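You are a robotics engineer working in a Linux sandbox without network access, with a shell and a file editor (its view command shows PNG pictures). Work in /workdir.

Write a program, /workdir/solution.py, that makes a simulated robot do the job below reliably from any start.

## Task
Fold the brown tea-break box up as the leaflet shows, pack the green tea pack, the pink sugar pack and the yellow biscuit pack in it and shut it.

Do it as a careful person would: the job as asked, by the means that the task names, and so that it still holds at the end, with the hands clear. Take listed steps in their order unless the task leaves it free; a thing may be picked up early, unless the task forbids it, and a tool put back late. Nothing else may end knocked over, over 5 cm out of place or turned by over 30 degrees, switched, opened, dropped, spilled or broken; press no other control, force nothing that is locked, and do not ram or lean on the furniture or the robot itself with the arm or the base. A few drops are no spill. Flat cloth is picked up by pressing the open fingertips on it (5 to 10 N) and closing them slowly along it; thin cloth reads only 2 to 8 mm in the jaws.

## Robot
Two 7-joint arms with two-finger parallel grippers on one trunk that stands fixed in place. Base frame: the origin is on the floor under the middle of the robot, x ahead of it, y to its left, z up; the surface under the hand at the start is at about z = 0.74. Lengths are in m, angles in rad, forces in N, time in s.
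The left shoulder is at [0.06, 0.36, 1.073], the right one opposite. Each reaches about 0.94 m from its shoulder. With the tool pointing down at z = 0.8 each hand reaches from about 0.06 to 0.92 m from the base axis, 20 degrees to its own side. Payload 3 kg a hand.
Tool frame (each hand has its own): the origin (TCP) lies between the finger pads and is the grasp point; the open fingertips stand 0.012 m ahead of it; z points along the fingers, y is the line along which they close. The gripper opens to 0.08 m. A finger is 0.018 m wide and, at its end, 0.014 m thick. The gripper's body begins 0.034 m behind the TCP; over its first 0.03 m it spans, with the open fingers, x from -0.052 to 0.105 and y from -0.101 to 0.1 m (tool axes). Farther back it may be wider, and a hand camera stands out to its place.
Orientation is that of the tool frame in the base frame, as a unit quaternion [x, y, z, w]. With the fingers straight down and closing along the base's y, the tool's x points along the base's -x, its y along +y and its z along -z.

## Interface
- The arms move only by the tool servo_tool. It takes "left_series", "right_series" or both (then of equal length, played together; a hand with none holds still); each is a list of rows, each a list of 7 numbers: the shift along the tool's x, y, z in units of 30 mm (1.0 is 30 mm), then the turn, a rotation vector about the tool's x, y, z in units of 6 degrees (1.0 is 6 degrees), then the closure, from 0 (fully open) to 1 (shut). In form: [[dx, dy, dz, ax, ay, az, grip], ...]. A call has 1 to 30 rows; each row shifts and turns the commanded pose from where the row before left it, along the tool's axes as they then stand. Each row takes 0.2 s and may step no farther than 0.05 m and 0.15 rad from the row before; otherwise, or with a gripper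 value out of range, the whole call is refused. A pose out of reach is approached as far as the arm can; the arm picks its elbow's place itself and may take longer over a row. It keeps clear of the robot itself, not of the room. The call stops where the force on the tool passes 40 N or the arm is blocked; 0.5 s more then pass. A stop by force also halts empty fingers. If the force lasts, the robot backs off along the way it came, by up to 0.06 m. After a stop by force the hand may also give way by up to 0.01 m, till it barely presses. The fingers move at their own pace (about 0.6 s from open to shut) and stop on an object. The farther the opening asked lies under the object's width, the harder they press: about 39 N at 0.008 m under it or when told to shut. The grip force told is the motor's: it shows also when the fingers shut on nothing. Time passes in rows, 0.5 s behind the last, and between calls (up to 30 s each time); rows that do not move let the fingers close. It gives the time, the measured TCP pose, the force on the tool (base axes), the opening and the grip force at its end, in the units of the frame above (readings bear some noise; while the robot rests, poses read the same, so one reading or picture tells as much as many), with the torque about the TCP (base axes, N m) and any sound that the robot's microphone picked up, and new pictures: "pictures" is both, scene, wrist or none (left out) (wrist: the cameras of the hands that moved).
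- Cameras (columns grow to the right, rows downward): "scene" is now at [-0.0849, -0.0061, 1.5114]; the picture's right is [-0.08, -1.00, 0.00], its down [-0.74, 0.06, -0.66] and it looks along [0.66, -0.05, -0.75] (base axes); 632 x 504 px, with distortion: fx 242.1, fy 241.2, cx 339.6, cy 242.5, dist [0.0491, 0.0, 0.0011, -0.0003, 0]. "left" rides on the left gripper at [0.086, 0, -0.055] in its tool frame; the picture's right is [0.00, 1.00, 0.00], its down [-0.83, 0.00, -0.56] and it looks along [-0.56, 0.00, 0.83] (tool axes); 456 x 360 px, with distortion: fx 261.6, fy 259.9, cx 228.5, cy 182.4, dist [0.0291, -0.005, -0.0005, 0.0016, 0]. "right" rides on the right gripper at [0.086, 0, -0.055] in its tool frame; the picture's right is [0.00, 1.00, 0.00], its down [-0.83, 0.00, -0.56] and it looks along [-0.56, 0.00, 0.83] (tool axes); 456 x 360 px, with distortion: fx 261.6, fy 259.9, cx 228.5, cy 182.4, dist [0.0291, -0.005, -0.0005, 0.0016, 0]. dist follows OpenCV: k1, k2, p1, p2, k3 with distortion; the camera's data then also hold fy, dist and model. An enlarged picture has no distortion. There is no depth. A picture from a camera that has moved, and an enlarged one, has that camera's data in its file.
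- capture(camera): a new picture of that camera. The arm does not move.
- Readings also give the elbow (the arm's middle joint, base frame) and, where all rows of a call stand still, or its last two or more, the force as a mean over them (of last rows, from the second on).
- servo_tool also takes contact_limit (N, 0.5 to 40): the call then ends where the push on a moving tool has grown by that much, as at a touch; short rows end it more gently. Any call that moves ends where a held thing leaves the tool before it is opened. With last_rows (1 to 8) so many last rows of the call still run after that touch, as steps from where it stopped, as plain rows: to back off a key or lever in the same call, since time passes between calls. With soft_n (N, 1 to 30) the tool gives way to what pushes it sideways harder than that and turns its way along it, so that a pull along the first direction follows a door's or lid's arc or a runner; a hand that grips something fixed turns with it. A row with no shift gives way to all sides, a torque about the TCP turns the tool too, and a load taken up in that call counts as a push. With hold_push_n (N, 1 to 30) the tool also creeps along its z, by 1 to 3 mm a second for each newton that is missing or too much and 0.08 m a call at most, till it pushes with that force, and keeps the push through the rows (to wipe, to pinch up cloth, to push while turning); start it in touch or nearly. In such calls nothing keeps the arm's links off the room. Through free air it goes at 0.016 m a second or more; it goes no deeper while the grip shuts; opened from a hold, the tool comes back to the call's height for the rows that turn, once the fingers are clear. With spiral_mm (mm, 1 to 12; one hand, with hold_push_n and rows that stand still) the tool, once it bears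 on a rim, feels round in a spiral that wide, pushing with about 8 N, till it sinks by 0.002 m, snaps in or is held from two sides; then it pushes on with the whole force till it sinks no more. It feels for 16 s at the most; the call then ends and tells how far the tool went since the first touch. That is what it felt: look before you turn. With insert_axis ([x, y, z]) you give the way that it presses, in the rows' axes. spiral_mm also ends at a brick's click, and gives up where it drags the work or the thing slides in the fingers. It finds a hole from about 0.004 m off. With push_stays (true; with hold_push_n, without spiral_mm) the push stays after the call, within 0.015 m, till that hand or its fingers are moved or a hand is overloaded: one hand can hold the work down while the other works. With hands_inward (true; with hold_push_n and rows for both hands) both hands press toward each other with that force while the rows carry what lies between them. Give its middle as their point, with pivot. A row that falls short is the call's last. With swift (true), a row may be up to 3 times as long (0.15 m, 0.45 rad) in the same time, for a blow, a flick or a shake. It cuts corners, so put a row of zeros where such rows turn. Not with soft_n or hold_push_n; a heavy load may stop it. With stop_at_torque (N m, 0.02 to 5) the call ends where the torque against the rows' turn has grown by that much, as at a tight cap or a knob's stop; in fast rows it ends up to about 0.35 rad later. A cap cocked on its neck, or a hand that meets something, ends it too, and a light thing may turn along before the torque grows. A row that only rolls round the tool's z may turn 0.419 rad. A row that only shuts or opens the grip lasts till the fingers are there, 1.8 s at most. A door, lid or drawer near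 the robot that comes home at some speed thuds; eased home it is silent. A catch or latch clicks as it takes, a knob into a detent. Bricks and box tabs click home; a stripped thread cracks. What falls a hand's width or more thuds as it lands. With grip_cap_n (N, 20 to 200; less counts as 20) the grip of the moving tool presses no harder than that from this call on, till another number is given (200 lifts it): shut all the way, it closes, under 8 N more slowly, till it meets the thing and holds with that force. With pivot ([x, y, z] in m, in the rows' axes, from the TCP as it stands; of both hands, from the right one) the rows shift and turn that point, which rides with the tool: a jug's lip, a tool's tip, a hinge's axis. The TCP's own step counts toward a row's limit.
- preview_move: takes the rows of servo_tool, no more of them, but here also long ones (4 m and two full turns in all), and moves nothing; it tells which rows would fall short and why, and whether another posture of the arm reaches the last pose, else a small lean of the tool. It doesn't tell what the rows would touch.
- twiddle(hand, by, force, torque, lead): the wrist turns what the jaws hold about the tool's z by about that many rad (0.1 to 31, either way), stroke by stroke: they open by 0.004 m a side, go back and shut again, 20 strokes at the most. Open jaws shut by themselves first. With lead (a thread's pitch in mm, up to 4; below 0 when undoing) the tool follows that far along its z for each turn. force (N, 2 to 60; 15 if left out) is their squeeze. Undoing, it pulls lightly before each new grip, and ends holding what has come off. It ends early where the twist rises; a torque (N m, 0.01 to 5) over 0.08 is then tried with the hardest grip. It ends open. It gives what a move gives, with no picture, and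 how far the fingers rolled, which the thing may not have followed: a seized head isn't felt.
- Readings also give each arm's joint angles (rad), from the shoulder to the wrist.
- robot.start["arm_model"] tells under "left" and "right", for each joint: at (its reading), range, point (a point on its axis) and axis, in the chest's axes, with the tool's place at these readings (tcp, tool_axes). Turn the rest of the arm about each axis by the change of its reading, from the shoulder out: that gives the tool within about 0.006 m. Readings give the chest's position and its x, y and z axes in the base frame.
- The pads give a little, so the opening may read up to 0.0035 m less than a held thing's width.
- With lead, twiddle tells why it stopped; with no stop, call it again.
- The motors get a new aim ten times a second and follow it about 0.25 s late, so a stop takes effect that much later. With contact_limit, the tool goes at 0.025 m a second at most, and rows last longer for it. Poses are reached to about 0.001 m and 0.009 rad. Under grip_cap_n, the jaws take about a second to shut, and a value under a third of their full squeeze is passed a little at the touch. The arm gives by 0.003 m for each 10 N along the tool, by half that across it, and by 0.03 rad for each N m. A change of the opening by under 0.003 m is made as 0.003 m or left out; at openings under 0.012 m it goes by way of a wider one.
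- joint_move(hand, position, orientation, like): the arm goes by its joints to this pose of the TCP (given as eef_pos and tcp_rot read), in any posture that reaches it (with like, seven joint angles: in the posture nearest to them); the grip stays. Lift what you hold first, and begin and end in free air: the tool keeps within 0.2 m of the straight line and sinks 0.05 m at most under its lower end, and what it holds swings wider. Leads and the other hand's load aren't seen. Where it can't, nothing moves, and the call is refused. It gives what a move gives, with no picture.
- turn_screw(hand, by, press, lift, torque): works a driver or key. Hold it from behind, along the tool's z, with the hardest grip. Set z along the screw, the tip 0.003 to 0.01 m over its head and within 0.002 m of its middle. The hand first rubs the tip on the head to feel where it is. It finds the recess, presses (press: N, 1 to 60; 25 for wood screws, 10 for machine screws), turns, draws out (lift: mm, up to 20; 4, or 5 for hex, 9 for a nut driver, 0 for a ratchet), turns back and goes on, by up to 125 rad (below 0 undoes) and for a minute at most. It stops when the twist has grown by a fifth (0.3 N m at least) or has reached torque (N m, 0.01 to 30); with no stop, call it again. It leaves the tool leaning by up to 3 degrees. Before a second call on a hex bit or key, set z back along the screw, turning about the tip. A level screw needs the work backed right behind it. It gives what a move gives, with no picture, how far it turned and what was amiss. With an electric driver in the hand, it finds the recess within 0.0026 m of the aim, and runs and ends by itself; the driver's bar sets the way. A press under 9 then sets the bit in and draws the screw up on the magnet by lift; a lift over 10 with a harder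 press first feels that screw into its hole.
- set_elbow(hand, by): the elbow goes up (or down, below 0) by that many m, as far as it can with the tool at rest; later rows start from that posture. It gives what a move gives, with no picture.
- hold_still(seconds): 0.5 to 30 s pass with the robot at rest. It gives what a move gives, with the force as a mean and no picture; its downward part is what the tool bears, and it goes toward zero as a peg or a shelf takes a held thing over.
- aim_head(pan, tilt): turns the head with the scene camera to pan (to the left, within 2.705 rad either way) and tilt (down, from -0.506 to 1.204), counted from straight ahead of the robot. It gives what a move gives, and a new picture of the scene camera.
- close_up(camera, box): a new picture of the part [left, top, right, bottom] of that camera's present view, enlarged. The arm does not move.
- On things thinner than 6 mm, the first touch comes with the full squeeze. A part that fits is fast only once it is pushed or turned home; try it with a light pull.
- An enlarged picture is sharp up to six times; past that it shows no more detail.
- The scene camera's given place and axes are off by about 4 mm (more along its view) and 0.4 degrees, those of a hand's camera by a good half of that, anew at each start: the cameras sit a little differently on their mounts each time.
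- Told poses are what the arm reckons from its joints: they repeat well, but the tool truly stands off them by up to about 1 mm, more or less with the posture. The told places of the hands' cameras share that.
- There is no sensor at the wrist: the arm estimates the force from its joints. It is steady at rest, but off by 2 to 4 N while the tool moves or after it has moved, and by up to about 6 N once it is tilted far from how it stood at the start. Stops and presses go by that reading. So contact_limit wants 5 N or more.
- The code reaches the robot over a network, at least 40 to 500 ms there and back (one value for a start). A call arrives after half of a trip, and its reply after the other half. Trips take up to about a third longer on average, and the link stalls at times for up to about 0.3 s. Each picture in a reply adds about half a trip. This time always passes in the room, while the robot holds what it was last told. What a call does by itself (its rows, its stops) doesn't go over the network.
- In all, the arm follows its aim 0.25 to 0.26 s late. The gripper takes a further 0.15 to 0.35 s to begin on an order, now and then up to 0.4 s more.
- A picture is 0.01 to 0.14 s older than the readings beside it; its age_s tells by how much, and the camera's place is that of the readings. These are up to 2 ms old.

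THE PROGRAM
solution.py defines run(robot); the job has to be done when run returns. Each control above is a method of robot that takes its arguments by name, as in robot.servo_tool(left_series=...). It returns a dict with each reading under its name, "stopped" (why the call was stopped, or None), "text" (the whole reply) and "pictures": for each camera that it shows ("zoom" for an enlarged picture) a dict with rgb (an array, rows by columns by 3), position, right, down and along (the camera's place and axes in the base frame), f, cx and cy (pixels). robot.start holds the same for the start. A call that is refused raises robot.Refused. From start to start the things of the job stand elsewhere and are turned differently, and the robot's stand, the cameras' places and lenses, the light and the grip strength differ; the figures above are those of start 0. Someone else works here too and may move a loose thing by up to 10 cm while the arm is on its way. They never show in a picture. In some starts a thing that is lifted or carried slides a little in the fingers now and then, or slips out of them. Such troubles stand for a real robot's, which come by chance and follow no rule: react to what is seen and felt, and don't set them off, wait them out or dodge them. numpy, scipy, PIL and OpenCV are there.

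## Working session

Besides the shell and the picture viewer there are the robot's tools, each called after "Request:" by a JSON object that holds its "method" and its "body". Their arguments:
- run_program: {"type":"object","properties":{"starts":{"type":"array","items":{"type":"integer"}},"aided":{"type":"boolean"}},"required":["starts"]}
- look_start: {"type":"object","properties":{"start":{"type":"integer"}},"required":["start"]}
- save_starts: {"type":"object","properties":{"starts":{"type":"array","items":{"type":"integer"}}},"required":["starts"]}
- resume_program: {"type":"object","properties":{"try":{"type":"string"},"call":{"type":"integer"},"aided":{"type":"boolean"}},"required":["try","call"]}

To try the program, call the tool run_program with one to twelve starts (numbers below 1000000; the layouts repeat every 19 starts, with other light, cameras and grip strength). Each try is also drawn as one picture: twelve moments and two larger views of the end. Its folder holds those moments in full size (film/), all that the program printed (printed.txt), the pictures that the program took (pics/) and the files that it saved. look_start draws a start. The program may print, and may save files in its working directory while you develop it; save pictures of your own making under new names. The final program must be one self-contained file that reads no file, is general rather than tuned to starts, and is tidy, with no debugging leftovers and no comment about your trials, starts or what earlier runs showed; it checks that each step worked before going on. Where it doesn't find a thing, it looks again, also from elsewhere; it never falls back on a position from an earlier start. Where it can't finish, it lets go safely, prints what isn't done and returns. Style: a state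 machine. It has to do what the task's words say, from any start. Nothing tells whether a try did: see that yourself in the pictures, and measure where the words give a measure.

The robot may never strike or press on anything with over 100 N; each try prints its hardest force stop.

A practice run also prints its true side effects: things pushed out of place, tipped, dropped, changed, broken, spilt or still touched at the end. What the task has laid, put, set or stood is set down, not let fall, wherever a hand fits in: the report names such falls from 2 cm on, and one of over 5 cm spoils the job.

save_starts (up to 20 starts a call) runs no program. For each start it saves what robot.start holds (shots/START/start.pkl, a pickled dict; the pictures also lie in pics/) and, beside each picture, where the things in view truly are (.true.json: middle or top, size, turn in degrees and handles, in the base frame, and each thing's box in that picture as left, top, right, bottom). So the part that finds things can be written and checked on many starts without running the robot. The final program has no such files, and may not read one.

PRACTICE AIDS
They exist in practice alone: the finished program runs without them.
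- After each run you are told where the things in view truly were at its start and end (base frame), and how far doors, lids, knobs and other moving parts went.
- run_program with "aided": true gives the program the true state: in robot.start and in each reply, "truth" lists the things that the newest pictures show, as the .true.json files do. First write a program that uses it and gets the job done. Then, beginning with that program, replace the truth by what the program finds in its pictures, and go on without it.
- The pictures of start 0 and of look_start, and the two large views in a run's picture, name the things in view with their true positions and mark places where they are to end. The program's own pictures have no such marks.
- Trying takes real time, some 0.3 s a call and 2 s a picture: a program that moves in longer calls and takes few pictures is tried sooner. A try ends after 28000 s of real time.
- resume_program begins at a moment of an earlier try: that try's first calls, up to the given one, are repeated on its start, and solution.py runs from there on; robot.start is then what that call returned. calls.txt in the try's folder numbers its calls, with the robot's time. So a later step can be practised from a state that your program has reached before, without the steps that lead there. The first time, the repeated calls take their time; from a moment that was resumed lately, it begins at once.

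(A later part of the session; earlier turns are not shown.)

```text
truly, at the start (base frame, m): brown tea-break box middle [0.461, 0.006, 0.741], turned -99.0 degrees; green tea pack middle [0.719, 0.225, 0.749], turned -133.0 degrees; brown tea-break box inside top [0.464, 0.005, 0.743], turned -99.0 degrees; pink sugar pack middle [0.602, -0.294, 0.748], turned 31.0 degrees; yellow biscuit pack middle [0.426, -0.328, 0.749], turned -164.0 degrees; brown tea-break box left wall top middle [0.487, 0.174, 0.741], turned to 0.0 degrees (shut 90.0, open 0.0); brown tea-break box left outer wall middle [0.482, 0.139, 0.741], turned to -0.0 degrees (shut 90.0, open 0.0); brown tea-break box left inner wall middle [0.493, 0.208, 0.741], turned to 0.0 degrees (shut 90.0, open 0.0); brown tea-break box left back ear middle [0.569, 0.116, 0.741], turned to 0.0 degrees (shut 90.0, open 0.0); brown tea-break box left front ear middle [0.392, 0.145, 0.741], turned to -0.0 degrees (shut 90.0, open 0.0); brown tea-break box left lid wing middle [0.657, 0.091, 0.741], turned to 0.0 degrees (shut 90.0, open 0.0); brown tea-break box back wall middle [0.55, -0.008, 0.741], turned to -0.0 degrees (shut 90.0, open 0.0); brown tea-break box front wall middle [0.371, 0.02, 0.741], turned to 0.0 degrees (shut 90.0, open 0.0); brown tea-break box right lid wing middle [0.62, -0.136, 0.741], turned to 0.0 degrees (shut 90.0, open 0.0); brown tea-break box lid middle [0.638, -0.022, 0.741], turned to -0.0 degrees (shut 90.0, open 0.0); brown tea-break box right back ear middle [0.529, -0.133, 0.741], turned to 0.0 degrees (shut 90.0, open 0.0)
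truly, at the end (base frame, m): brown tea-break box middle [0.526, -0.001, 0.741], turned -91.0 degrees; thumb nut middle [0.575, 0.52, 0.747], turned -90.0 degrees; cup sign middle [0.666, 0.515, 0.795], turned -90.0 degrees; thumb nut middle [0.575, 0.6, 0.747], turned -90.0 degrees; brown tea-break box right wall top middle [0.524, -0.101, 0.805], turned to 81.8 degrees (shut 90.0, open 0.0); brown tea-break box left wall top middle [0.527, 0.099, 0.805], turned to 81.6 degrees (shut 90.0, open 0.0); brown tea-break box right outer wall middle [0.524, -0.104, 0.773], turned to 89.6 degrees (shut 90.0, open 0.0); brown tea-break box left outer wall middle [0.527, 0.103, 0.773], turned to 89.6 degrees (shut 90.0, open 0.0); brown tea-break box right inner wall middle [0.525, -0.097, 0.774], turned to 97.5 degrees (shut 90.0, open 0.0); brown tea-break box right lid wing middle [0.526, -0.093, 0.779], turned to 89.1 degrees (shut 90.0, open 0.0); brown tea-break box left inner wall middle [0.527, 0.095, 0.774], turned to 97.7 degrees (shut 90.0, open 0.0); brown tea-break box left lid wing middle [0.528, 0.091, 0.779], turned to 89.1 degrees (shut 90.0, open 0.0); strainer middle [0.665, 0.615, 0.752], turned -90.0 degrees; brown tea-break box lid middle [0.526, -0.001, 0.802], turned to 91.5 degrees (shut 90.0, open 0.0)
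truly, parts that move: brown tea-break box left wall top turns from 90 (shut) to 0 (open) degrees: 0 at the start, -0.6 to 98.7 on the way, 81.6 at the end; brown tea-break box left outer wall turns from 90 (shut) to 0 (open) degrees: -0 at the start, -1.5 to 90.4 on the way, 89.6 at the end; brown tea-break box left inner wall turns from 90 (shut) to 0 (open) degrees: 0 at the start, -0.3 to 109.5 on the way, 97.7 at the end; brown tea-break box left back ear turns from 90 (shut) to 0 (open) degrees: 0 at the start, -73.9 to 144.7 on the way, 89.5 at the end; brown tea-break box left front ear turns from 90 (shut) to 0 (open) degrees: -0 at the start, -0 to 153.5 on the way, 89.5 at the end; brown tea-break box left lid wing turns from 90 (shut) to 0 (open) degrees: 0 at the start, 0 to 144.3 on the way, 89.1 at the end; brown tea-break box back wall turns from 90 (shut) to 0 (open) degrees: -0 at the start, -0 to 160.9 on the way, 90.8 at the end; brown tea-break box front wall turns from 90 (shut) to 0 (open) degrees: 0 at the start, 0 to 120 on the way, 89.4 at the end
The box is folded, packed and shut.

start 150: the program ran to its end; ended at 748 s after 422 calls; force stops 0; side effects: none; picture: runs/103_start150/film.png
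truly, at the start (base frame, m): brown tea-break box middle [0.382, 0.026, 0.741], turned -92.0 degrees; green tea pack middle [0.502, 0.293, 0.749], turned -153.0 degrees; brown tea-break box inside top [0.386, 0.026, 0.743], turned -92.0 degrees; pink sugar pack middle [0.486, -0.276, 0.748], turned -145.0 degrees; yellow biscuit pack middle [0.618, -0.251, 0.749], turned -9.0 degrees; brown tea-break box left lid wing middle [0.566, 0.135, 0.741], turned to 0.0 degrees (shut 90.0, open 0.0); brown tea-break box tuck flap middle [0.646, 0.017, 0.741], turned to -0.0 degrees (shut 90.0, open 0.0); brown tea-break box right lid wing middle [0.558, -0.096, 0.741], turned to 0.0 degrees (shut 90.0, open 0.0); brown tea-break box lid middle [0.561, 0.02, 0.741], turned to -0.0 degrees (shut 90.0, open 0.0); brown tea-break box left back ear middle [0.475, 0.149, 0.741], turned to 0.0 degrees (shut 90.0, open 0.0); brown tea-break box right back ear middle [0.467, -0.103, 0.741], turned to 0.0 degrees (shut 90.0, open 0.0); box leaflet middle [0.817, -0.066, 0.873], turned -91.0 degrees; brown tea-break box right inner wall middle [0.375, -0.178, 0.741], turned to 0.0 degrees (shut 90.0, open 0.0); brown tea-break box right wall top middle [0.376, -0.144, 0.741], turned to 0.0 degrees (shut 90.0, open 0.0); brown tea-break box back wall middle [0.472, 0.023, 0.741], turned to -0.0 degrees (shut 90.0, open 0.0); brown tea-break box right outer wall middle [0.377, -0.109, 0.741], turned to -0.0 degrees (shut 90.0, open 0.0)
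truly, at the end (base frame, m): brown tea-break box middle [0.503, 0.001, 0.741], turned -90.0 degrees; cup sign middle [0.566, 0.515, 0.795], turned -90.0 degrees; thumb nut middle [0.475, 0.52, 0.747], turned -90.0 degrees; thumb nut middle [0.475, 0.6, 0.747], turned -90.0 degrees; drain funnel middle [0.665, 0.515, 0.778], turned -90.0 degrees; strainer middle [0.565, 0.615, 0.752], turned -90.0 degrees; brown tea-break box left wall top middle [0.504, 0.101, 0.805], turned to 81.5 degrees (shut 90.0, open 0.0); brown tea-break box right wall top middle [0.502, -0.099, 0.805], turned to 84.7 degrees (shut 90.0, open 0.0); drain bottle middle [0.665, 0.615, 0.8], turned -90.0 degrees; brown tea-break box left outer wall middle [0.504, 0.104, 0.773], turned to 89.6 degrees (shut 90.0, open 0.0); brown tea-break box right outer wall middle [0.502, -0.103, 0.773], turned to 89.6 degrees (shut 90.0, open 0.0); brown tea-break box left inner wall middle [0.504, 0.097, 0.775], turned to 97.8 degrees (shut 90.0, open 0.0); brown tea-break box right inner wall middle [0.502, -0.096, 0.774], turned to 94.6 degrees (shut 90.0, open 0.0); brown tea-break box left lid wing middle [0.504, 0.093, 0.779], turned to 89.1 degrees (shut 90.0, open 0.0); brown tea-break box right lid wing middle [0.503, -0.092, 0.779], turned to 89.1 degrees (shut 90.0, open 0.0); brown tea-break box lid middle [0.503, 0.001, 0.802], turned to 91.1 degrees (shut 90.0, open 0.0)
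truly, parts that move: brown tea-break box left lid wing turns from 90 (shut) to 0 (open) degrees: 0 at the start, 0 to 141.1 on the way, 89.1 at the end; brown tea-break box tuck flap turns from 90 (shut) to 0 (open) degrees: -0 at the start, -1.6 to 116 on the way, 88.5 at the end; brown tea-break box right lid wing turns from 90 (shut) to 0 (open) degrees: 0 at the start, 0 to 144 on the way, 89.1 at the end; brown tea-break box lid turns from 90 (shut) to 0 (open) degrees: -0 at the start, -25.5 to 91.1 on the way, 91.1 at the end; brown tea-break box left back ear turns from 90 (shut) to 0 (open) degrees: 0 at the start, -69.5 to 146 on the way, 89.5 at the end; brown tea-break box right back ear turns from 90 (shut) to 0 (open) degrees: 0 at the start, -69.5 to 149.4 on the way, 89.5 at the end; brown tea-break box right inner wall turns from 90 (shut) to 0 (open) degrees: 0 at the start, 0 to 109.4 on the way, 94.6 at the end; brown tea-break box right wall top turns from 90 (shut) to 0 (open) degrees: 0 at the start, 0 to 99.3 on the way, 84.7 at the end
The box is folded, packed and shut.
```

```bash
cd /workdir && ls && ls runs | tail -15 && ls runs/103_start141 runs/103_start141/pics runs/103_start141/film && cat runs/103_start141/printed.txt && tail -40 runs/103_start141/calls.txt
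```

```text
__pycache__
build.py
cams.pkl
cfg.py
dev.py
devtail.py
earsim.py
ed.py
fstat.py
ikfit.py
kin.py
last.sh
lay.py
leaf.py
lib.py
mm.py
model.py
mont.py
over.py
packs_in.py
parts
pics
reach.py
runs
shots
solution.py
start0
steps.py
sum.sh
t.py
t2.py
t3.py
tops.py
versions
viz.py
x
102_start135
102_start136
102_start137
103_start138
103_start139
103_start140
103_start141
103_start142
103_start143
103_start144
103_start145
103_start146
103_start147
103_start148
103_start150
runs/103_start141:
calls.txt
film
film.png
pics
printed.txt
solution.py

runs/103_start141/film:
00_0s.png
01_28s.png
02_50s.png
03_72s.png
04_105s.png
05_136s.png
06_176s.png
07_225s.png
08_281s.png
09_349s.png
10_435s.png
11_526s.png

runs/103_start141/pics:
000_left.json
000_left.png
000_right.json
000_right.png
000_scene.json
000_scene.png
004_zoom.json
004_zoom.png
005_zoom.json
005_zoom.png
008_left.json
008_left.png
009_right.json
009_right.png
012_left.json
012_left.png
013_right.json
013_right.png
018_zoom.json
018_zoom.png
019_zoom.json
019_zoom.png
022_left.json
022_left.png
026_left.json
026_left.png
037_zoom.json
037_zoom.png
040_zoom.json
040_zoom.png
041_left.json
041_left.png
042_right.json
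042_right.png
087_zoom.json
087_zoom.png
088_zoom.json
088_zoom.png
092_zoom.json
092_zoom.png
093_right.json
093_right.png
106_zoom.json
106_zoom.png
107_zoom.json
107_zoom.png
110_zoom.json
110_zoom.png
111_left.json
111_left.png
112_right.json
112_right.png
145_zoom.json
145_zoom.png
146_zoom.json
146_zoom.png
149_zoom.json
149_zoom.png
150_left.json
150_left.png
159_zoom.json
159_zoom.png
160_left.json
160_left.png
179_zoom.json
179_zoom.png
180_left.json
180_left.png
181_right.json
181_right.png
188_zoom.json
188_zoom.png
190_zoom.json
190_zoom.png
191_right.json
191_right.png
200_zoom.json
200_zoom.png
201_right.json
201_right.png
219_zoom.json
219_zoom.png
220_left.json
220_left.png
221_right.json
221_right.png
223_zoom.json
223_zoom.png
224_left.json
224_left.png
225_right.json
225_right.png
258_zoom.json
258_zoom.png
260_zoom.json
260_zoom.png
261_left.json
261_left.png
270_zoom.json
270_zoom.png
271_left.json
271_left.png
272_right.json
272_right.png
308_zoom.json
308_zoom.png
309_zoom.json
309_zoom.png
311_right.json
311_right.png
315_right.json
315_right.png
318_zoom.json
318_zoom.png
319_right.json
319_right.png
321_right.json
321_right.png
329_zoom.json
329_zoom.png
330_zoom.json
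330_zoom.png
332_right.json
332_right.png
338_zoom.json
338_zoom.png
339_zoom.json
339_zoom.png
343_zoom.json
343_zoom.png
344_zoom.json
344_zoom.png
349_zoom.json
349_zoom.png
350_zoom.json
350_zoom.png
354_zoom.json
354_zoom.png
355_zoom.json
355_zoom.png
Trying to lay the three packs in the box: the fingers came down on the yellow pack.
Trying to lay the three packs in the box: stopped in row 9 (right hand): the force on the tool passed its limit at 40 N (the readings are from after the stop); the commanded pose is now the measured one.
Trying to lay the three packs in the box: stopped in row 9 (right hand): the force on the tool passed its limit at 40 N (the readings are from after the stop); the commanded pose is now the measured one.
Trying to lay the three packs in the box: stopped in row 9 (right hand): the force on the tool passed its limit at 40 N (the readings are from after the stop); the commanded pose is now the measured one.
Trying to lay the three packs in the box: stopped in row 9 (right hand): the force on the tool passed its limit at 40 N (the readings are from after the stop); the commanded pose is now the measured one.
Not done: lay the three packs in the box; fold the lid's wings and tuck flap; shut the lid
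276 475.7 s servo_tool
277 475.7 s close_up
278 475.8 s capture
279 478.3 s servo_tool
280 478.4 s capture
281 479.2 s servo_tool
282 482.5 s servo_tool
283 483.5 s servo_tool
284 487.6 s servo_tool
285 488.4 s servo_tool
286 490.4 s joint_move
287 490.4 s close_up
288 490.7 s close_up
289 494.0 s servo_tool
290 494.0 s capture
291 495.0 s servo_tool
292 496.7 s servo_tool
293 499.0 s servo_tool
294 499.8 s servo_tool
295 502.3 s joint_move
296 502.4 s close_up
297 502.6 s close_up
298 505.1 s servo_tool
299 505.9 s servo_tool
300 508.4 s joint_move
301 508.4 s close_up
302 508.7 s close_up
303 511.2 s servo_tool
304 511.9 s servo_tool
305 514.4 s joint_move
306 514.4 s close_up
307 514.7 s close_up
308 517.2 s servo_tool
309 517.9 s servo_tool
310 520.4 s joint_move
311 520.5 s close_up
312 520.7 s close_up
313 523.2 s servo_tool
314 524.0 s servo_tool
315 526.5 s joint_move
```

```bash
cd /workdir && cat parts/d_poses.py
```

```text
# ------------------------------------------------------------------------------------ poses at the box

OPEN = 80.0
# Reaching out from these postures, the left elbow swings clear of the right arm, which keeps off the wall.
PARKED_JOINTS = {-1: (-0.45, -0.36, 0.36, 2.69, 0.18, 0.8, -0.23), 1: (-0.2, -0.34, 0.11, 2.69, 0.05, 0.79, -0.14)}
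BASE_DEPTH, FRONT_REACH = 118.0, 180.4  # from the back crease to the front crease and to the front edge

# A grip on the front wall: the hand, the place along X, the camera's side, the lean toward it.
Grip = namedtuple("Grip", "side x camera lean reach", defaults=(46.5,))
# Two fingertips on the back wall: the place along X, the camera's side along Y, the lean toward Y.
Pin = namedtuple("Pin", "x camera lean")


def parked(side, z):
    return Pose(vec(450, -side * 400, z + 240), DOWN, OPEN)


def aside(box, side, y=-59):
    """Beside the box, with the camera outward."""
    return box.pose((side * 215, y, 115), leaning(side * EX, 15), side * EX, OPEN)


def abreast(box, side):
    """Beside the box, with the camera toward the front."""
    return box.pose((side * 230, -40, 115), -EZ, -EY, OPEN)


def peering(box, side):
    """Beside the box, with the camera looking low across its top."""
    return box.pose((side * 215, -20, 135), leaning(side * EX, 35), side * EX, OPEN)


def on_back_wall(box, pin, z):
    return box.pose((pin.x, 97, z), leaning(EY, pin.lean), pin.camera * EY, OPEN, (9 * pin.camera, 0, 12))


def on_flap(box, side, z):
    return box.pose((side * 205, 0, z), leaning(side * EX, 15), side * EX, OPEN, (9, 0, 12))


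def on_rim(box, side, z, x=56, y=-60):
    return box.pose((side * x, y, z), leaning(-EY, 10), -EY, 60)


def at_front_edge(box, grip, angle, bite, lean, depth=0, corner=0, rock=0, gap=OPEN):
    """The front pad against the blank's front edge, with the base raised about the back crease.

    corner: the side of the pad that leads, +1 at the camera.  rock: the lean away from the camera.
    """
    reach, camera = FRONT_REACH - bite, grip.camera * EX
    tilt = turn(EZ, 4 * corner * grip.camera) @ turn(EY, -rock * grip.camera)
    return box.pose(vec(grip.x, 59 - reach * cos(angle), reach * sin(angle)) + 9 * corner * camera,
                    tilt @ leaning(-EY, lean), tilt @ camera, gap, (9 * corner, grip.camera * gap / 2, 12 - depth))


# The pad catches the card's end with one corner and lifts it by friction.  It rocks about that corner
# till the other is well under the card, and takes the edge on its face there.
# For each step: the base's angle, the hand's lean, the pad's depth, its leading corner and its rock.
EDGE_WALK = [(2, 2.6, 0, 1, 0), (7.5, 2.6, 0, 1, 0), (7.5, 2.6, 0.3, 0.5, 13), (7.5, 2.6, 1, 0.4, 26),
             (7.5, 2.6, 2.8, 0, 26), (7.5, 2.6, 7, -1, 26), (7.5, 2.6, 7, -1, 0), (13, 9, 7, 0, 0)]


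def on_front_wall(box, grip, angle, gap=0, base=0, hand=None):
    """The jaws round the front wall at an angle; base: how far the base is raised."""
    fold, tilt = turn(-EX, angle - 90), turn(-EX, (hand or angle) - 90)
    crease = vec(grip.x, 59 - BASE_DEPTH * cos(base), CARD / 2 + BASE_DEPTH * sin(base))
    camera = grip.camera * EX
    return box.pose(crease + fold @ EZ * grip.reach, tilt @ leaning(camera, grip.lean), tilt @ camera,
                    gap, (0, 0, 0))


def behind_lid(box, side, angle, bite, under=0):
    """The shut fingers against the far edge of a wing, with the lid raised about the back crease."""
    normal, edge = unit([side * 0.34, 0.94, 0]), unit([side * 0.94, -0.34, 0])
    x, reach = np.interp(angle, [40, 70], [106, 120]), np.interp(angle, [40, 50, 90], [164, 162.5, 145])
    point = vec(side * x, 59 + reach * cos(angle) + 1.5 * sin(angle), max(1 + reach * sin(angle) - under, 2))
    return box.pose(point - bite * normal, leaning(edge, 22), edge, 0, (9, side * 14, 12))


def on_back(box, side, angle, reach, x=80):
    """The shut fingers on the outside of the back wall or lid, folded far over the base.

    The hand tilts with the lid, which keeps the gripper's body above the tuck flap.
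    """
    point = (side * x, 59 + reach * cos(angle) + 1.5 * sin(angle), 1.5 + reach * sin(angle) - 1.5 * cos(angle))
    return box.pose(point, turn(EX, angle - 163) @ leaning(side * EX, 16), side * EX, 0, (9, side * 14, 12))


def behind_ear(box, side, y, z=30, x=128):
    return box.pose((side * x, y, z), leaning(side * EX, 30), side * EX, 0, (0, side * 14, 12))


def inner_finger(box, side, point, gap, across, lean=0, swing=0):
    """The jaws across the side wall; the point lies on the inner fingertip, across from its pad."""
    front = turn(EZ, side * swing) @ -EY
    return box.pose(point, leaning(front, lean), front, gap, (0, side * (gap / 2 + across), 12))


# For each ear: its angle, the fingertip's distance from the ear's crease and from the wall's crease,
# and the hand's lean and swing.  The ears are bent far past square, since they spring back.
EAR_STROKES = {
    "front ear": [(-34, 46, 90, 10, 0), (-34, 46, 34, 10, 0), (-15, 42, 34, 10, 0), (15, 38, 34, 8, 0),
                  (45, 38, 34, 5, 0), (75, 38, 34, 0, 0), (100, 38, 34, 0, 0), (120, 38, 34, 0, 0),
                  (131, 40, 34, 0, 0)],
    "back ear": [(-10, 84, 56, 33, 36), (-10, 78, 38, 33, 36), (-8, 60, 38, 33, 36), (4, 52, 38, 33, 26),
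                 (22, 48, 37, 33, 12), (45, 44, 36, 34, 0), (70, 41, 36, 35, 0), (100, 40, 36, 36, 4),
                 (126, 40, 36, 36, 8), (139, 46, 36, 36, 10)]}


def ear_stroke(box, side, ear, wall):
    end = 1 if ear == "back ear" else -1
    up, inward = vec(0, end * cos(wall), sin(wall)), vec(0, -end * sin(wall), cos(wall))
    return [inner_finger(box, side, vec(side * (100 + out * cos(angle)), end * 59, CARD / 2)
                         + up * height + inward * out * sin(angle), OPEN, 7, lean, swing)
            for angle, out, height, lean, swing in EAR_STROKES[ear]]


def over_wall(box, side, x, z, gap):
    return box.pose((side * x, -30, z), -EZ, -EY, gap)


def at_wing(box, side, x, y, gap, z=136):
    """The hand from the side, closing along Y; the point is the inner corner of the front pad."""
    return box.pose((side * x, y, z), leaning(side * EX, 52), side * EX, gap, (-9, side * gap / 2, 12))


def on_lid(angle, reach, out=CARD / 2):
    """Y and Z of a point on the outside of the lid, which stands an angle above shut."""
    return vec(59 - reach * cos(angle) + out * sin(angle), 64.5 + reach * sin(angle) + out * cos(angle))


def on_tuck(lid, slant, reach, out=CARD / 2):
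    """Y and Z of a point on the outside of the tuck flap, which slants forward from upright."""
    return on_lid(lid, 114.5, 0) + reach * vec(-sin(slant), cos(slant)) + out * vec(cos(slant), sin(slant))


def over_lid(box, side, point, tilt, gap, x, lean=0, spot=(0, 0)):
    """The hand above the lid, closing along Y, with its wrist tilted toward the front.

    spot: what is put at the point, as the front (-1) or back (1) pad and a place along the tool's z.
    """
    return box.pose((side * x, *point), turn(EX, tilt) @ leaning(side * EX, lean), side * EX, gap,
                    (0, -side * spot[0] * gap / 2, spot[1]))


def astride(box, side, front, back):
    """The two fingertips at two points (Y and Z)."""
    span = back - vec(*front)
    return over_lid(box, side, back, heading(*span), min(OPEN, np.linalg.norm(span)), 35, spot=(1, 12))


def pinching_lid(box, side, lid):
    """One fingertip on the lid and one on the tuck flap, which is bent under it."""
    return astride(box, side, on_tuck(lid, 204 - lid, 42), on_lid(lid, 55))


def gentle_gap(name):
    """The opening that holds a pack with about 20 N; the full squeeze would dent it."""
    return PACKS[name][1] - 5


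def pack_grip(side, place, z, gap):
    """The jaws across a pack, with the fingertips z above the table."""
    roll = wrap(side * (place.yaw - 180), middle=30, period=180)
    rot = turn(EZ, side * roll) @ DOWN
    return Pose(place.world((0, 0, z)) + rot @ vec(8, 0, -12), rot, gap)


def drag_places(start, goal, farthest=np.inf, shape=None):
    """Places that lead the box from one to another, turning about the blank's middle.

    A flat shape is drawn back wherever it would reach past x = farthest.
    """
    swing, middle = wrap(goal.yaw - start.yaw), vec(0, 50, 0)
    a, b = start.world(middle), goal.world(middle)
    places = []
    for share in np.linspace(0, 1, 2 + int(max(abs(swing) / 10, np.linalg.norm(b - a) / 40))):
        yaw = start.yaw + swing * share
        x, y, z = a + (b - a) * share - turn(EZ, yaw) @ middle
        if shape and share:
            outlines = panel_outlines(dict(shape, x=x, y=y, yaw=yaw))
            x -= max(np.concatenate(outlines)[:, 0].max() - farthest, 0)
        places.append(Place(x, y, yaw, z))
    return places


def lifting_options(box):
    """Ways to pin the blank with one hand and lift its front edge with the other, likeliest first."""
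    options = []
    for side, x, camera, (pin_camera, lean) in product(HAND, (-45, 45), (-1, 1), ((-1, 32), (1, 16), (1, 4))):
        grip, pin = Grip(side, x, camera, 0), Pin(-20 * np.sign(x), pin_camera, lean)
        lifter, holder = at_front_edge(box, grip, 20, 0, 20).backed(200), on_back_wall(box, pin, 0).backed(200)
        rolls = vec(swing_and_roll(side, lifter.rot)[3], swing_and_roll(-side, holder.rot)[3])
        apart = side * (holder.pos[1] - lifter.pos[1])
        cramped = sum(max(390 - np.linalg.norm(pose.pos[:2] - SHOULDER[hand]), 0)
                      for hand, pose in ((side, lifter), (-side, holder)))
        if np.all(abs(rolls - 60) < 135):
            options.append((apart + 3 * lean - 2 * cramped - 0.4 * abs(rolls - 60).sum(), grip, pin))
    return [option[1:] for option in sorted(options, reverse=True)]


def lifting_stages(box, grip, pin):
    """The poses that decide whether the arms can raise the front wall this way."""
    side, holding = grip.side, on_back_wall(box, pin, 0)
    return [{side: at_front_edge(box, grip, 0, -6, 3).raised(70), -side: holding.raised(70)},
            {side: at_front_edge(box, grip, 0, -6, 3), -side: holding},
            {side: at_front_edge(box, grip, 7.5, 2, 2.6, rock=26)},
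            {side: at_front_edge(box, grip, 12, 2, 8)},
            {side: at_front_edge(box, grip, 28, 2, 22, 7)},
            {side: at_front_edge(box, grip, 39, 3, 22, 25)},
            {side: at_front_edge(box, grip, 39, 6, 22, 25, gap=0)},
            {-side: holding.raised(70)},
            {-side: parked(-side, box.origin[2])},
            {side: on_front_wall(box, grip, 72, base=30)},
            {side: on_front_wall(box, grip, 88, base=15)},
            {side: on_front_wall(box, grip, 90)},
            {side: on_front_wall(box, grip, 123)},
            {side: on_front_wall(box, grip, 73)}]


def dragging_options(places):
    """Grips for sliding the box along places, each with the number of places that it reaches."""
    options = []
    for side, camera in product(HAND, (-1, 1)):
        grip = Grip(side, side * 45, camera, 0)
        pose = on_front_wall(places[0], grip, 90)
        rolls = swing_and_roll(side, pose.rot)[3] + side * (vec(*(p.yaw for p in places)) - places[0].yaw)
        count = np.argmax(np.append(abs(rolls - 60) > 128, True))
        for part_way in {count, count // 2} - {0, 1}:
            options.append(((part_way, -side * pose.pos[1] - abs(rolls[0] - 60)), grip, part_way))
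    return [option[1:] for option in sorted(options, reverse=True)]


def pack_points(name, place, fingers=0):
    """Points that cover a pack on the table and, if wanted, a strip for the fingers at each side."""
    length, width, _ = PACKS[name]
    points = [(x, y, 0) for x in np.linspace(-length, length, 9) / 2 for y in np.linspace(-width, width, 5) / 2]
    return place.world(points + [(x, y * (width / 2 + fingers), 0) for x in (-20, 0, 20) for y in (-1, 1)])


def parking_spot(name, place, passage, others, surround):
    """The nearest place on the same side of the table where a pack is out of the way, or None."""
    side, spots = 1 if place.origin[1] < 0 else -1, []
    for x, y, yaw in product(range(360, 800, 10), range(190, 460, 10), (0, 90, place.yaw)):
        spot = Place(x, -side * y, yaw, place.origin[2])
        spots.append((np.linalg.norm(spot.origin - place.origin) + abs(wrap(yaw - place.yaw, 0, 180)) / 2, spot))
    for _, spot in sorted(spots, key=lambda entry: entry[0]):
        points = pack_points(name, spot)
        way = np.linspace(place.origin, spot.origin - side * 55 * EY, 30)
        if (passage.clearance(points) > 16 and others.clearance(pack_points(name, spot, 32)) > 30
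                and surround.clearance(np.vstack([points, way])) > 12):
            return spot
    return None
```

```bash
cd /workdir && sed -n 1,420p parts/e_job.py
```

```text
# ------------------------------------------------------------------------------------ the job

class State(Enum):
    SURVEY = "find the blank and the packs"
    CLEAR_TABLE = "make room for folding"
    FRONT_WALL = "fold the front wall up"
    PLACE_BLANK = "turn the blank square"
    BACK_WALL = "fold the back wall up"
    EARS = "fold the four ears in"
    SIDE_WALLS = "roll the side walls over the ears till they click"
    PACK = "lay the three packs in the box"
    WINGS = "fold the lid's wings and tuck flap"
    SHUT = "shut the lid"
    DONE = "done"


class Moved(Trouble):
    """A thing is no longer where it was seen."""


class Slipped(Trouble):
    """A thing slid in the fingers or out of them."""


MOUNT_SPREAD = {"scene": (4, 4, 6, 0.4, 0.4, 0.4), "left": (2.4,) * 3 + (0.24,) * 3,
                "right": (2.4,) * 3 + (0.24,) * 3}
# How each pack goes in, side by side: X on the way down and at the release, the hand's tilt toward X,
# and the fingertips' height at the pick and at the release.  The second one pushes the first home.
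Slot = namedtuple("Slot", "down_x final_x tilt pick_z final_z")
SLOTS = {"pink": Slot(-42, -49, 12, 6, 17), "yellow": Slot(8, -14, 0, 9, 23), "green": Slot(45.5, 45.5, -7, 9, 28.5)}
CARRY_Z = 38
# A carried pack: the hand, how the pack sat in it at first, and the way back to where it lay.
Load = namedtuple("Load", "side name seat way_back")
# The angles of a side flap's outer wall, top and inner wall, from flat to locked.
ROLL_STAGES = [(0, 0, 0), (15, 0, 0), (30, 0, 0), (45, 10, 10), (50, 30, 35), (50, 50, 65), (65, 55, 70), (90, 81, 98)]
WING_IN = 80.5  # the least angle at which a wing slides in past its wall
# The room that the box and the hands need behind the base's middle, with the lid upright and lying flat.
ROOM_UPRIGHT, ROOM_FLAT = 215, 338


def any_of(crease, angles):
    """The choices for a crease that may stand at any of the angles."""
    return [{crease: angle} for angle in angles]


def flap_at(side, angles):
    return {part(side, name): angle for name, angle in zip(("outer", "top", "inner"), angles)}


def lying(back=18):
    """The choices for a blank of which nothing but the front and the back wall may be up."""
    return any_of("base", range(0, 19, 3)), any_of("back", range(0, back + 1, 3)), any_of("front", range(0, 90, 8))


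class Job:
    """What is known about the things, and one method for each state, which gives the next state."""

    def __init__(self, robot):
        self.arms = Arms(robot)
        self.eyes = Eyes(self.arms)
        self.shape, self.surround, self.far_limit, self.packs = None, None, None, {}
        self.grip, self.held_at, self.pins, self.load = None, None, set(), None
        self.locked, self.half_done = set(), []

    @property
    def box(self):
        return place_of(self.shape)

    @property
    def table(self):
        return self.shape["z"] if self.shape else TABLE_HEIGHT

    def work_place(self, y=0.0, room=ROOM_UPRIGHT):
        """A place square to the robot that leaves this much room behind the base's middle."""
        return Place(min(530, self.far_limit - room), y, -90, self.table)

    def flat_place(self):
        return self.work_place(room=ROOM_FLAT)

    # ---- looking

    def box_views(self, hands=(), margin=35):
        points = np.concatenate(panel_outlines(self.shape))
        shifts = margin * vec((1, 1, 0), (1, -1, 0), (-1, 1, 0), (-1, -1, 0))
        scene = self.eyes.close_up((points[:, None] + shifts).reshape(-1, 3))
        return [scene] + [self.eyes.from_hand(side) for side in hands]

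    def fit(self, views, shape, unsure):
        free = {crease for crease in FLAT if shape[crease]} - ({"front", "back"} if self.locked else set())
        free -= {part(side, name) for side in self.locked for name in ("outer", "top", "inner", *EAR_STROKES)}
        for choices in unsure:
            shape = search_folds(views, shape, choices)
            free |= set(choices[0])
        return fit_box(views, shape, dict(x=8, y=8, yaw=3, **{crease: 1 + 4 * (crease in free) for crease in FLAT}))

    def look(self, hands=(), unsure=()):
        """Measure the box anew.  unsure: lists of choices for creases that may stand anyhow."""
        for lost in (False, True):
            views = self.box_views(hands, margin=130 if lost else 35)
            shape = search_box(views[0], self.shape, 120, 40) if lost else self.shape
            fit = self.fit(views, shape, [*self.half_done, *unsure])
            found, sought = sum(fit.support.values())
            if found > 0.6 * sought and max(fit.doubt["x"], fit.doubt["y"], 2 * fit.doubt["yaw"]) < 2:
                self.shape = fit.shape
                return views
        raise Trouble("the box is not seen clearly")

    def confirm_box(self, hands):
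        """With the hands poised over the box, make sure that it has not been moved meanwhile."""
        before = self.box
        self.look(hands)
        if np.linalg.norm(self.box.origin - before.origin) > 5 or abs(wrap(self.box.yaw - before.yaw)) > 2:
            raise Moved("the box was moved")
        return self.box

    def locate(self, name):
        """Find a pack on the table: where it was, anywhere, and at last with the hands' cameras."""
        def views():
            if name in self.packs:
                yield self.eyes.around(self.packs[name].origin, 180)
            self.park()
            yield self.eyes.whole_table()
            for x, roll in ((420, 0), (600, 0), (600, 120)):
                self.arms.move({side: [Pose(vec(x, -side * 300, self.table + 290),
                                            turn(EZ, side * roll) @ DOWN, OPEN)] for side in HAND})
                yield from map(self.eyes.from_hand, HAND)

        for view in views():
            if place := find_pack(view, name, self.table):
                self.packs[name] = place
                return place
        raise Trouble(f"the {name} pack is not found")

    # ---- holding and letting go

    def park(self, *sides):
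        """Take the hands up and out of the way, outward first so that they pass clear of the box."""
        sides = [side for side in sides or HAND if not self.arms.in_posture(side, PARKED_JOINTS[side])]
        paths, middle = {}, self.shape["y"] if self.shape else 0
        for side in sides:
            aim = self.arms.aim[side]
            x, y, z = aim.pos
            outside = vec(max(x, 420), -side * max(-side * y, 220 - side * middle), max(z, self.table + 140))
            paths[side] = [upright(side, aim)._replace(pos=outside)]
        with suppress(Stopped):
            self.arms.move(paths)
        for side in sides:
            home = partial(self.arms.take_posture, side, parked(side, self.table), PARKED_JOINTS[side])
            try:
                home()
            except Stopped:  # reaching forward draws the elbow in
                self.arms.go(side, Pose(vec(600, -side * 260, self.table + 270), DOWN, OPEN))
                home()

    def pin(self, side, pose_at, top, force):
        """Press with the fingertips on something whose top is at a height."""
        self.pins.add(side)
        self.arms.go(side, pose_at(top + 13))
        self.arms.go(side, pose_at(top + 3.5), speed=40)
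        before = self.arms.force(side)[2]
        self.arms.go(side, pose_at(top).pushing(force), speed=12)
        share = (before - self.arms.force(side)[2]) / force[2]
        if share < 0.25:
            raise Trouble("the fingertips do not bear on the card")
        if share < 0.85:
            self.arms.go(side, pose_at(top).pushing(force * (1.95 - share)), speed=12)

    def unpin(self, side, height=70):
        aim = self.arms.aim[side].lasting(1)
        self.arms.go(side, aim.raised(12), speed=25)
        self.arms.go(side, aim.raised(height))
        self.pins.discard(side)

    def catch_edge(self, side, edge):
        """Get a pad under the front edge of the pinned blank; gives the pad's angle, bite, lean and depth."""
        arms, base = self.arms, self.shape["base"] + self.shape["back"]
        ahead, height = sum(length * vec(cos(angle), sin(angle)) for length, angle in (
            (BASE_DEPTH, base), (FRONT_REACH - BASE_DEPTH, base + self.shape["front"])))
        if height > 10:
            angle, bite = heading(ahead, height), FRONT_REACH + 0.5 - np.hypot(ahead, height)
            lean = np.clip(height / 1.5, 8, 20)
            depth = min(height - 1.5 - 14 * sin(lean), 20)
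            arms.go(side, edge(angle + 3, bite - 15, lean), edge(angle, bite - 11, lean, depth), speed=80)
            arms.go(side, edge(angle, bite, lean, depth), speed=30)
            return angle, bite, lean, depth

        def flat(angle, bite):
            return edge(angle, bite, *EDGE_WALK[0][1:])

        def push():
            """The pad's push along the card, less what the table's friction may add to it."""
            force = arms.force(side) - idle
            return force @ self.box.way(0, -cos(angle), sin(angle)) - 0.6 * max(force[2], 0) * (not angle)

        for _ in range(3):
            arms.go(side, flat(0, -6).raised(14))
            arms.go(side, flat(0, -6).raised(4), speed=40)
            idle, angle = arms.force(side), 0
            with suppress(Stopped):
                arms.go(side, flat(0, -6).raised(-0.3), speed=6)
            for bite in np.arange(1.5, 8, 0.9):
                arms.go(side, flat(0, bite), speed=12)
                if push() > 7:
                    break
            arms.go(side, flat(-0.7, bite), speed=12)
            for angle, lean, depth, corner, rock in EDGE_WALK:
                arms.go(side, edge(angle, bite, lean, depth, corner, rock), speed=20, spin=20)
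                bite += np.clip((8 - push()) / 4, -0.7, 1.5)
            if push() > 3:
                return angle, bite - 1, lean, depth
            arms.go(side, edge(angle, -10, lean), speed=60)
        raise Trouble("the front edge slips off the pad")

    def holding(self, angle=None, gap=0):
        return on_front_wall(self.held_at, self.grip, angle or self.shape["front"], gap)

    def take_front(self, grip):
        """Grip the front wall; closing, the jaws draw it upright and the crease slides under them."""
        def hand(gap):
            return on_front_wall(self.box, grip, self.shape["front"] + base, gap, base, hand=90)

        side, base = grip.side, self.shape["base"]
        over = hand(50).backed(50)
        way = [aside(self.box, side, -115), over.moved(self.box.way(0, -56))] if self.locked else [over.raised(60)]
        self.arms.arrive({side: way + [over]})
        box = self.confirm_box([side])
        self.arms.go(side, hand(50), speed=80)
        self.grip, self.held_at = grip, box
        self.arms.go(side, hand(0).lasting(6))
        x, y, z = box.world((0, box.local(hand(0).pos)[1] + 59, 0))
        self.held_at = Place(x, y, box.yaw, z)
        self.shape.update(x=x, y=y, front=90, base=0, back=base + self.shape["back"])
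        self.arms.go(side, self.holding().raised(3), speed=60)
        self.seat()

    def drag(self, places):
        """Slide the box over the table by its front wall, and set it down."""
        side = self.grip.side
        self.arms.go(side, *(on_front_wall(place, self.grip, 90).raised(1) for place in places),
                     speed=90, spin=22)
        self.held_at = place = places[-1]
        self.shape.update(x=place.origin[0], y=place.origin[1], yaw=wrap(place.yaw), front=90)
        self.seat()

    def seat(self):
        """Lower the gripped wall till the base bears on the table; that tells where it is gripped."""
        side = self.grip.side
        touched = self.arms.gap(side) > 1.2 and self.arms.feel(side, self.holding().raised(-16), 6, speed=14)
        if not touched or self.arms.gap(side) > 7:
            raise Trouble("the front wall is not between the fingers")
        self.grip = self.grip._replace(reach=self.held_at.local(self.arms.pose(side).pos)[2] - CARD / 2)

    def release_front(self):
        side, box = self.grip.side, self.held_at
        self.arms.go(side, self.holding(), speed=30, loose=True)
        free = self.holding(gap=40).lasting(4)
        over = free.backed(50).lasting(1)
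        way = [over.moved(box.way(0, -56)), aside(box, side, -115)] if self.locked else [over.raised(60)]
        self.grip = None
        self.arms.go(side, free, over, *way, loose=True)
        if not self.locked:
            self.shape["front"] = min(self.shape["front"], 72)

    def hold_box(self, side, y, x=68, lean=10):
        """With one hand, bring the box to the work place and hold it down there by its front wall."""
        if self.grip and self.grip.side == side:
            return
        if self.grip:
            self.release_front()
        self.park()
        self.look(unsure=[] if self.locked else [any_of("front", range(45, 95, 5))])
        grip, goal = Grip(side, side * x, side, lean), self.work_place(y)
        self.take_front(grip)
        self.drag(drag_places(self.held_at, goal))
        self.shape["front"] = 90 if self.locked else 80
        self.arms.go(side, self.holding(), self.holding().pushing(-22 * EZ), speed=15)

    def roll_flap(self, side):
        """Tilt the box for a fingertip to get under a flap's end; swing the flap up and over the ears."""
        arms, box, wall = self.arms, self.box, 90 if self.locked else 80

        def finger(x, z):
            return inner_finger(box, side, (side * x, -30, z), 42, 14)

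        def on_ear(y, z):
            return inner_finger(box, side, (side * 108, y, z), 0, 0, lean=25)

        if not self.locked:
            arms.go(side, on_ear(10, 90))
            arms.go(side, on_ear(20, 62), on_ear(18, 50), on_ear(20, 62), speed=35)
            arms.go(side, on_ear(10, 90), abreast(box, side))
        arms.arrive({side: [finger(244, 70), finger(244, 22)]})
        arms.move({side: [finger(244, 4)], -side: [self.holding(wall + 3).raised(22)]}, speed=50)
        idle, x = arms.force(side), 238.5
        while x > 233.5:
            x -= 1.3
            arms.go(side, finger(x, 4), speed=20)
            if (arms.force(side) - idle) @ box.way(side, 0) > 3.8:
                break
        arms.move({side: [finger(x - 1, 4), finger(x - 2.5, 4)],
                   -side: [self.holding(wall + 2).raised(11), self.holding(wall).raised(4),
                           self.holding(wall).pushing(-15 * EZ).lasting(4)]}, speed=30)
        arms.go(side, finger(x - 6, 14), finger(x - 13, 30), finger(205, 56), finger(180, 82), finger(150, 98),
                finger(125, 104), speed=55)
        self.shape["front"] = 90
        arms.move({side: [finger(116, 105), finger(110, 106)],
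                   -side: [self.holding((wall + 90) / 2), self.holding().pushing(-15 * EZ)]}, speed=50)
        arms.go(side, *(finger(102 + 38 * cos(a), 68 + 38 * sin(a)) for a in (90, 105, 120, 135)), speed=60)
        arms.go(side, *(over_wall(box, side, *point) for point in ((100, 90, 42), (86, 84, 42), (87, 76, 50))),
                speed=35)

    def right_flap(self, side, outer):
        """Push a flap that is rolled but has sprung back upright, with the jaws astride it."""
        jaws, x = partial(over_wall, self.box, side), 73 + 63 * cos(outer)
        self.arms.go(side, jaws(x, 110, OPEN), jaws(x, 35, OPEN), speed=80)
        self.arms.go(-side, self.holding(90).pushing(-15 * EZ), speed=30)
        self.shape["front"] = 90
        self.arms.go(side, jaws(min(x, 85), 45, OPEN), jaws(70, 56, OPEN), jaws(87, 56, 50).lasting(5), speed=35)

    def lock_wall(self, side):
        """Squeeze the two walls together; in a light grip, stroke them down till the tabs click.

        The hand rises as it squeezes, so that the tabs do not drag on the base.  A press on the
        wall's top sends them fully home.
        """
        arms, jaws = self.arms, partial(over_wall, self.box, side)
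        arms.go(side, jaws(87, 24, 50), speed=35)
        for _ in range(4):
            with suppress(Stopped):
                arms.go(side, jaws(89, 22, 34).lasting(3), jaws(93, 24, 26).lasting(2), jaws(96, 26, 18).lasting(2),
                        jaws(100, 27.5, 0).lasting(6))
                arms.go(side, jaws(100, 27.5, 6).lasting(4), loose=True)
                for z in (22, 19, 17, 15.5, 14, 13):
                    if not arms.heard("click") and arms.force(side)[2] < 31:
                        arms.go(side, jaws(100, z, 6), speed=12)
            arms.go(side, jaws(100, 24, 6), speed=30, loose=True)
            if arms.heard("click"):
                break
        arms.go(side, jaws(100, 24, 30).lasting(4), jaws(100, 85, 30), loose=True)
        if not arms.heard("click"):
            raise Trouble(f"the {HAND[side]} wall's tabs did not click")
        with suppress(Stopped):
            arms.go(side, jaws(100, 80, 0).lasting(4), jaws(100, 70, 0), speed=40)
            arms.go(side, jaws(100, 65.5, 0).pushing(-15 * EZ), speed=8)
        arms.go(side, jaws(100, 90, 0), abreast(self.box, side))

    def pinch_wing(self, side, gap):
        """Sweep a wing forward with one finger and pinch it against the lid, down to an opening."""
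        arms, wing = self.arms, partial(at_wing, self.box, side)
        arms.arrive({side: [wing(190, -20, OPEN, 170), wing(185, 88, OPEN, 170), wing(132, 88, OPEN)]})
        arms.go(side, wing(132, 62, OPEN), wing(127, 42, OPEN), wing(114, 27, 64), wing(98, 22, 45), speed=80)
        arms.go(side, wing(72, 24, 45), *(wing(72, 62 - gap - more, gap + more) for more in (16, 12, 8, 4)),
                wing(72, 62 - gap, gap).lasting(4), speed=60)
        arms.wait(6)
        arms.go(side, wing(74, 30, 36).lasting(3), wing(125, 28, 36), wing(190, 0, 36, 170), speed=120, loose=True)
        self.shape[part(side, "wing")] = 83

    def crease_tuck(self, side):
        """Bend the tuck flap forward a little, so that a push from above will fold it."""
        arms, box = self.arms, self.box

        def tuck(lid, slant, gap=0):
            return over_lid(box, side, on_tuck(lid, slant, 40, 0), slant, gap, 45, lean=10)

        over = tuck(90, 0, 40).raised(45)
        arms.arrive({side: [over.moved(box.way(side * 130, 0)), over]})
        arms.go(side, tuck(90, 0, 40), tuck(90, 0).lasting(6), speed=100)
        arms.go(side, tuck(96, 10), tuck(103, 21), tuck(110, 32), speed=80, spin=23)
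        arms.wait(3)
        arms.go(side, tuck(100, 28), tuck(90, 24), tuck(85, 26), speed=80, spin=23)
        over = tuck(85, 26, 30).backed(45)
        arms.go(side, tuck(85, 26, 30).lasting(3), over, over.moved(box.way(side * 130, 0)), loose=True)
        self.shape["tuck"] = 21

    def bend_tuck(self):
        """Fold the tuck flap of the upright lid over with the palm of the right hand."""
        arms, box = self.arms, self.box

        def palm(y, z):
            return over_lid(box, 1, (y, z + 6.5), 0, OPEN, 72, lean=20, spot=(0, -34))

        arms.arrive({1: [palm(20, 295).moved(box.way(140, 0)), palm(52, 295), palm(52, 250)]})
        arms.go(1, palm(56, 222), palm(66, 203), palm(80, 186), palm(90, 175), speed=45)
        arms.wait(4)
        arms.go(1, palm(66, 186), palm(30, 196), palm(10, 208), palm(14, 212), palm(22, 265), speed=80)

    def lower_lid(self):
        """Pinch the tuck flap under the lid, lead it in behind the front wall and press the lid down."""
        arms, box = self.arms, self.box

        def on_tuck_flap(y, z, gap):
            return over_lid(box, 1, (y, z), -38, gap, 35, spot=(-1, 12))

        def closing(lid, y, z):
            return astride(box, 1, (y, z), on_lid(lid, 55))

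        arms.go(1, on_tuck_flap(36, 240, 74), on_tuck_flap(36, 222, 74))
        arms.go(1, on_tuck_flap(36, 200, 74), on_tuck_flap(32, 186, 74), on_tuck_flap(22, 174, 70),
                on_tuck_flap(16, 164, 66), pinching_lid(box, 1, 86).lasting(4), pinching_lid(box, 1, 79),
                pinching_lid(box, 1, 72), speed=40, loose=True)
        arms.go(-1, on_rim(box, -1, 68), speed=20)
        arms.go(-1, on_rim(box, -1, 85, y=-80), on_rim(box, -1, 125, 250, -70))
        self.pins.clear()
        arms.go(1, *(pinching_lid(box, 1, lid).raised(-1) for lid in (64, 56, 48, 40, 32)),
                speed=50, spin=17, loose=True)
        arms.go(1, closing(26, -46, 72), closing(21, -48, 71), closing(16, -53, 72).lasting(2),
                closing(13, -60, 76).lasting(2), closing(10, -70, 80).lasting(2), closing(3, -72, 79),
                speed=20, spin=17, loose=True)
        arms.go(1, closing(-4, -72, 74), speed=10, loose=True)
        arms.wait(8)
        arms.go(1, closing(12, -72, 90), speed=20, loose=True)
        arms.go(1, closing(12, -72, 90).raised(80))
        self.shape.update({part(side, "wing"): 89 for side in HAND})

    def inspect_lid(self):
        """Look at the lid from both sides; tell whether it lies level, which it does only when tucked in.

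        Shutting slides the box, so the lid's angle is sought again once the box's place is known.
```

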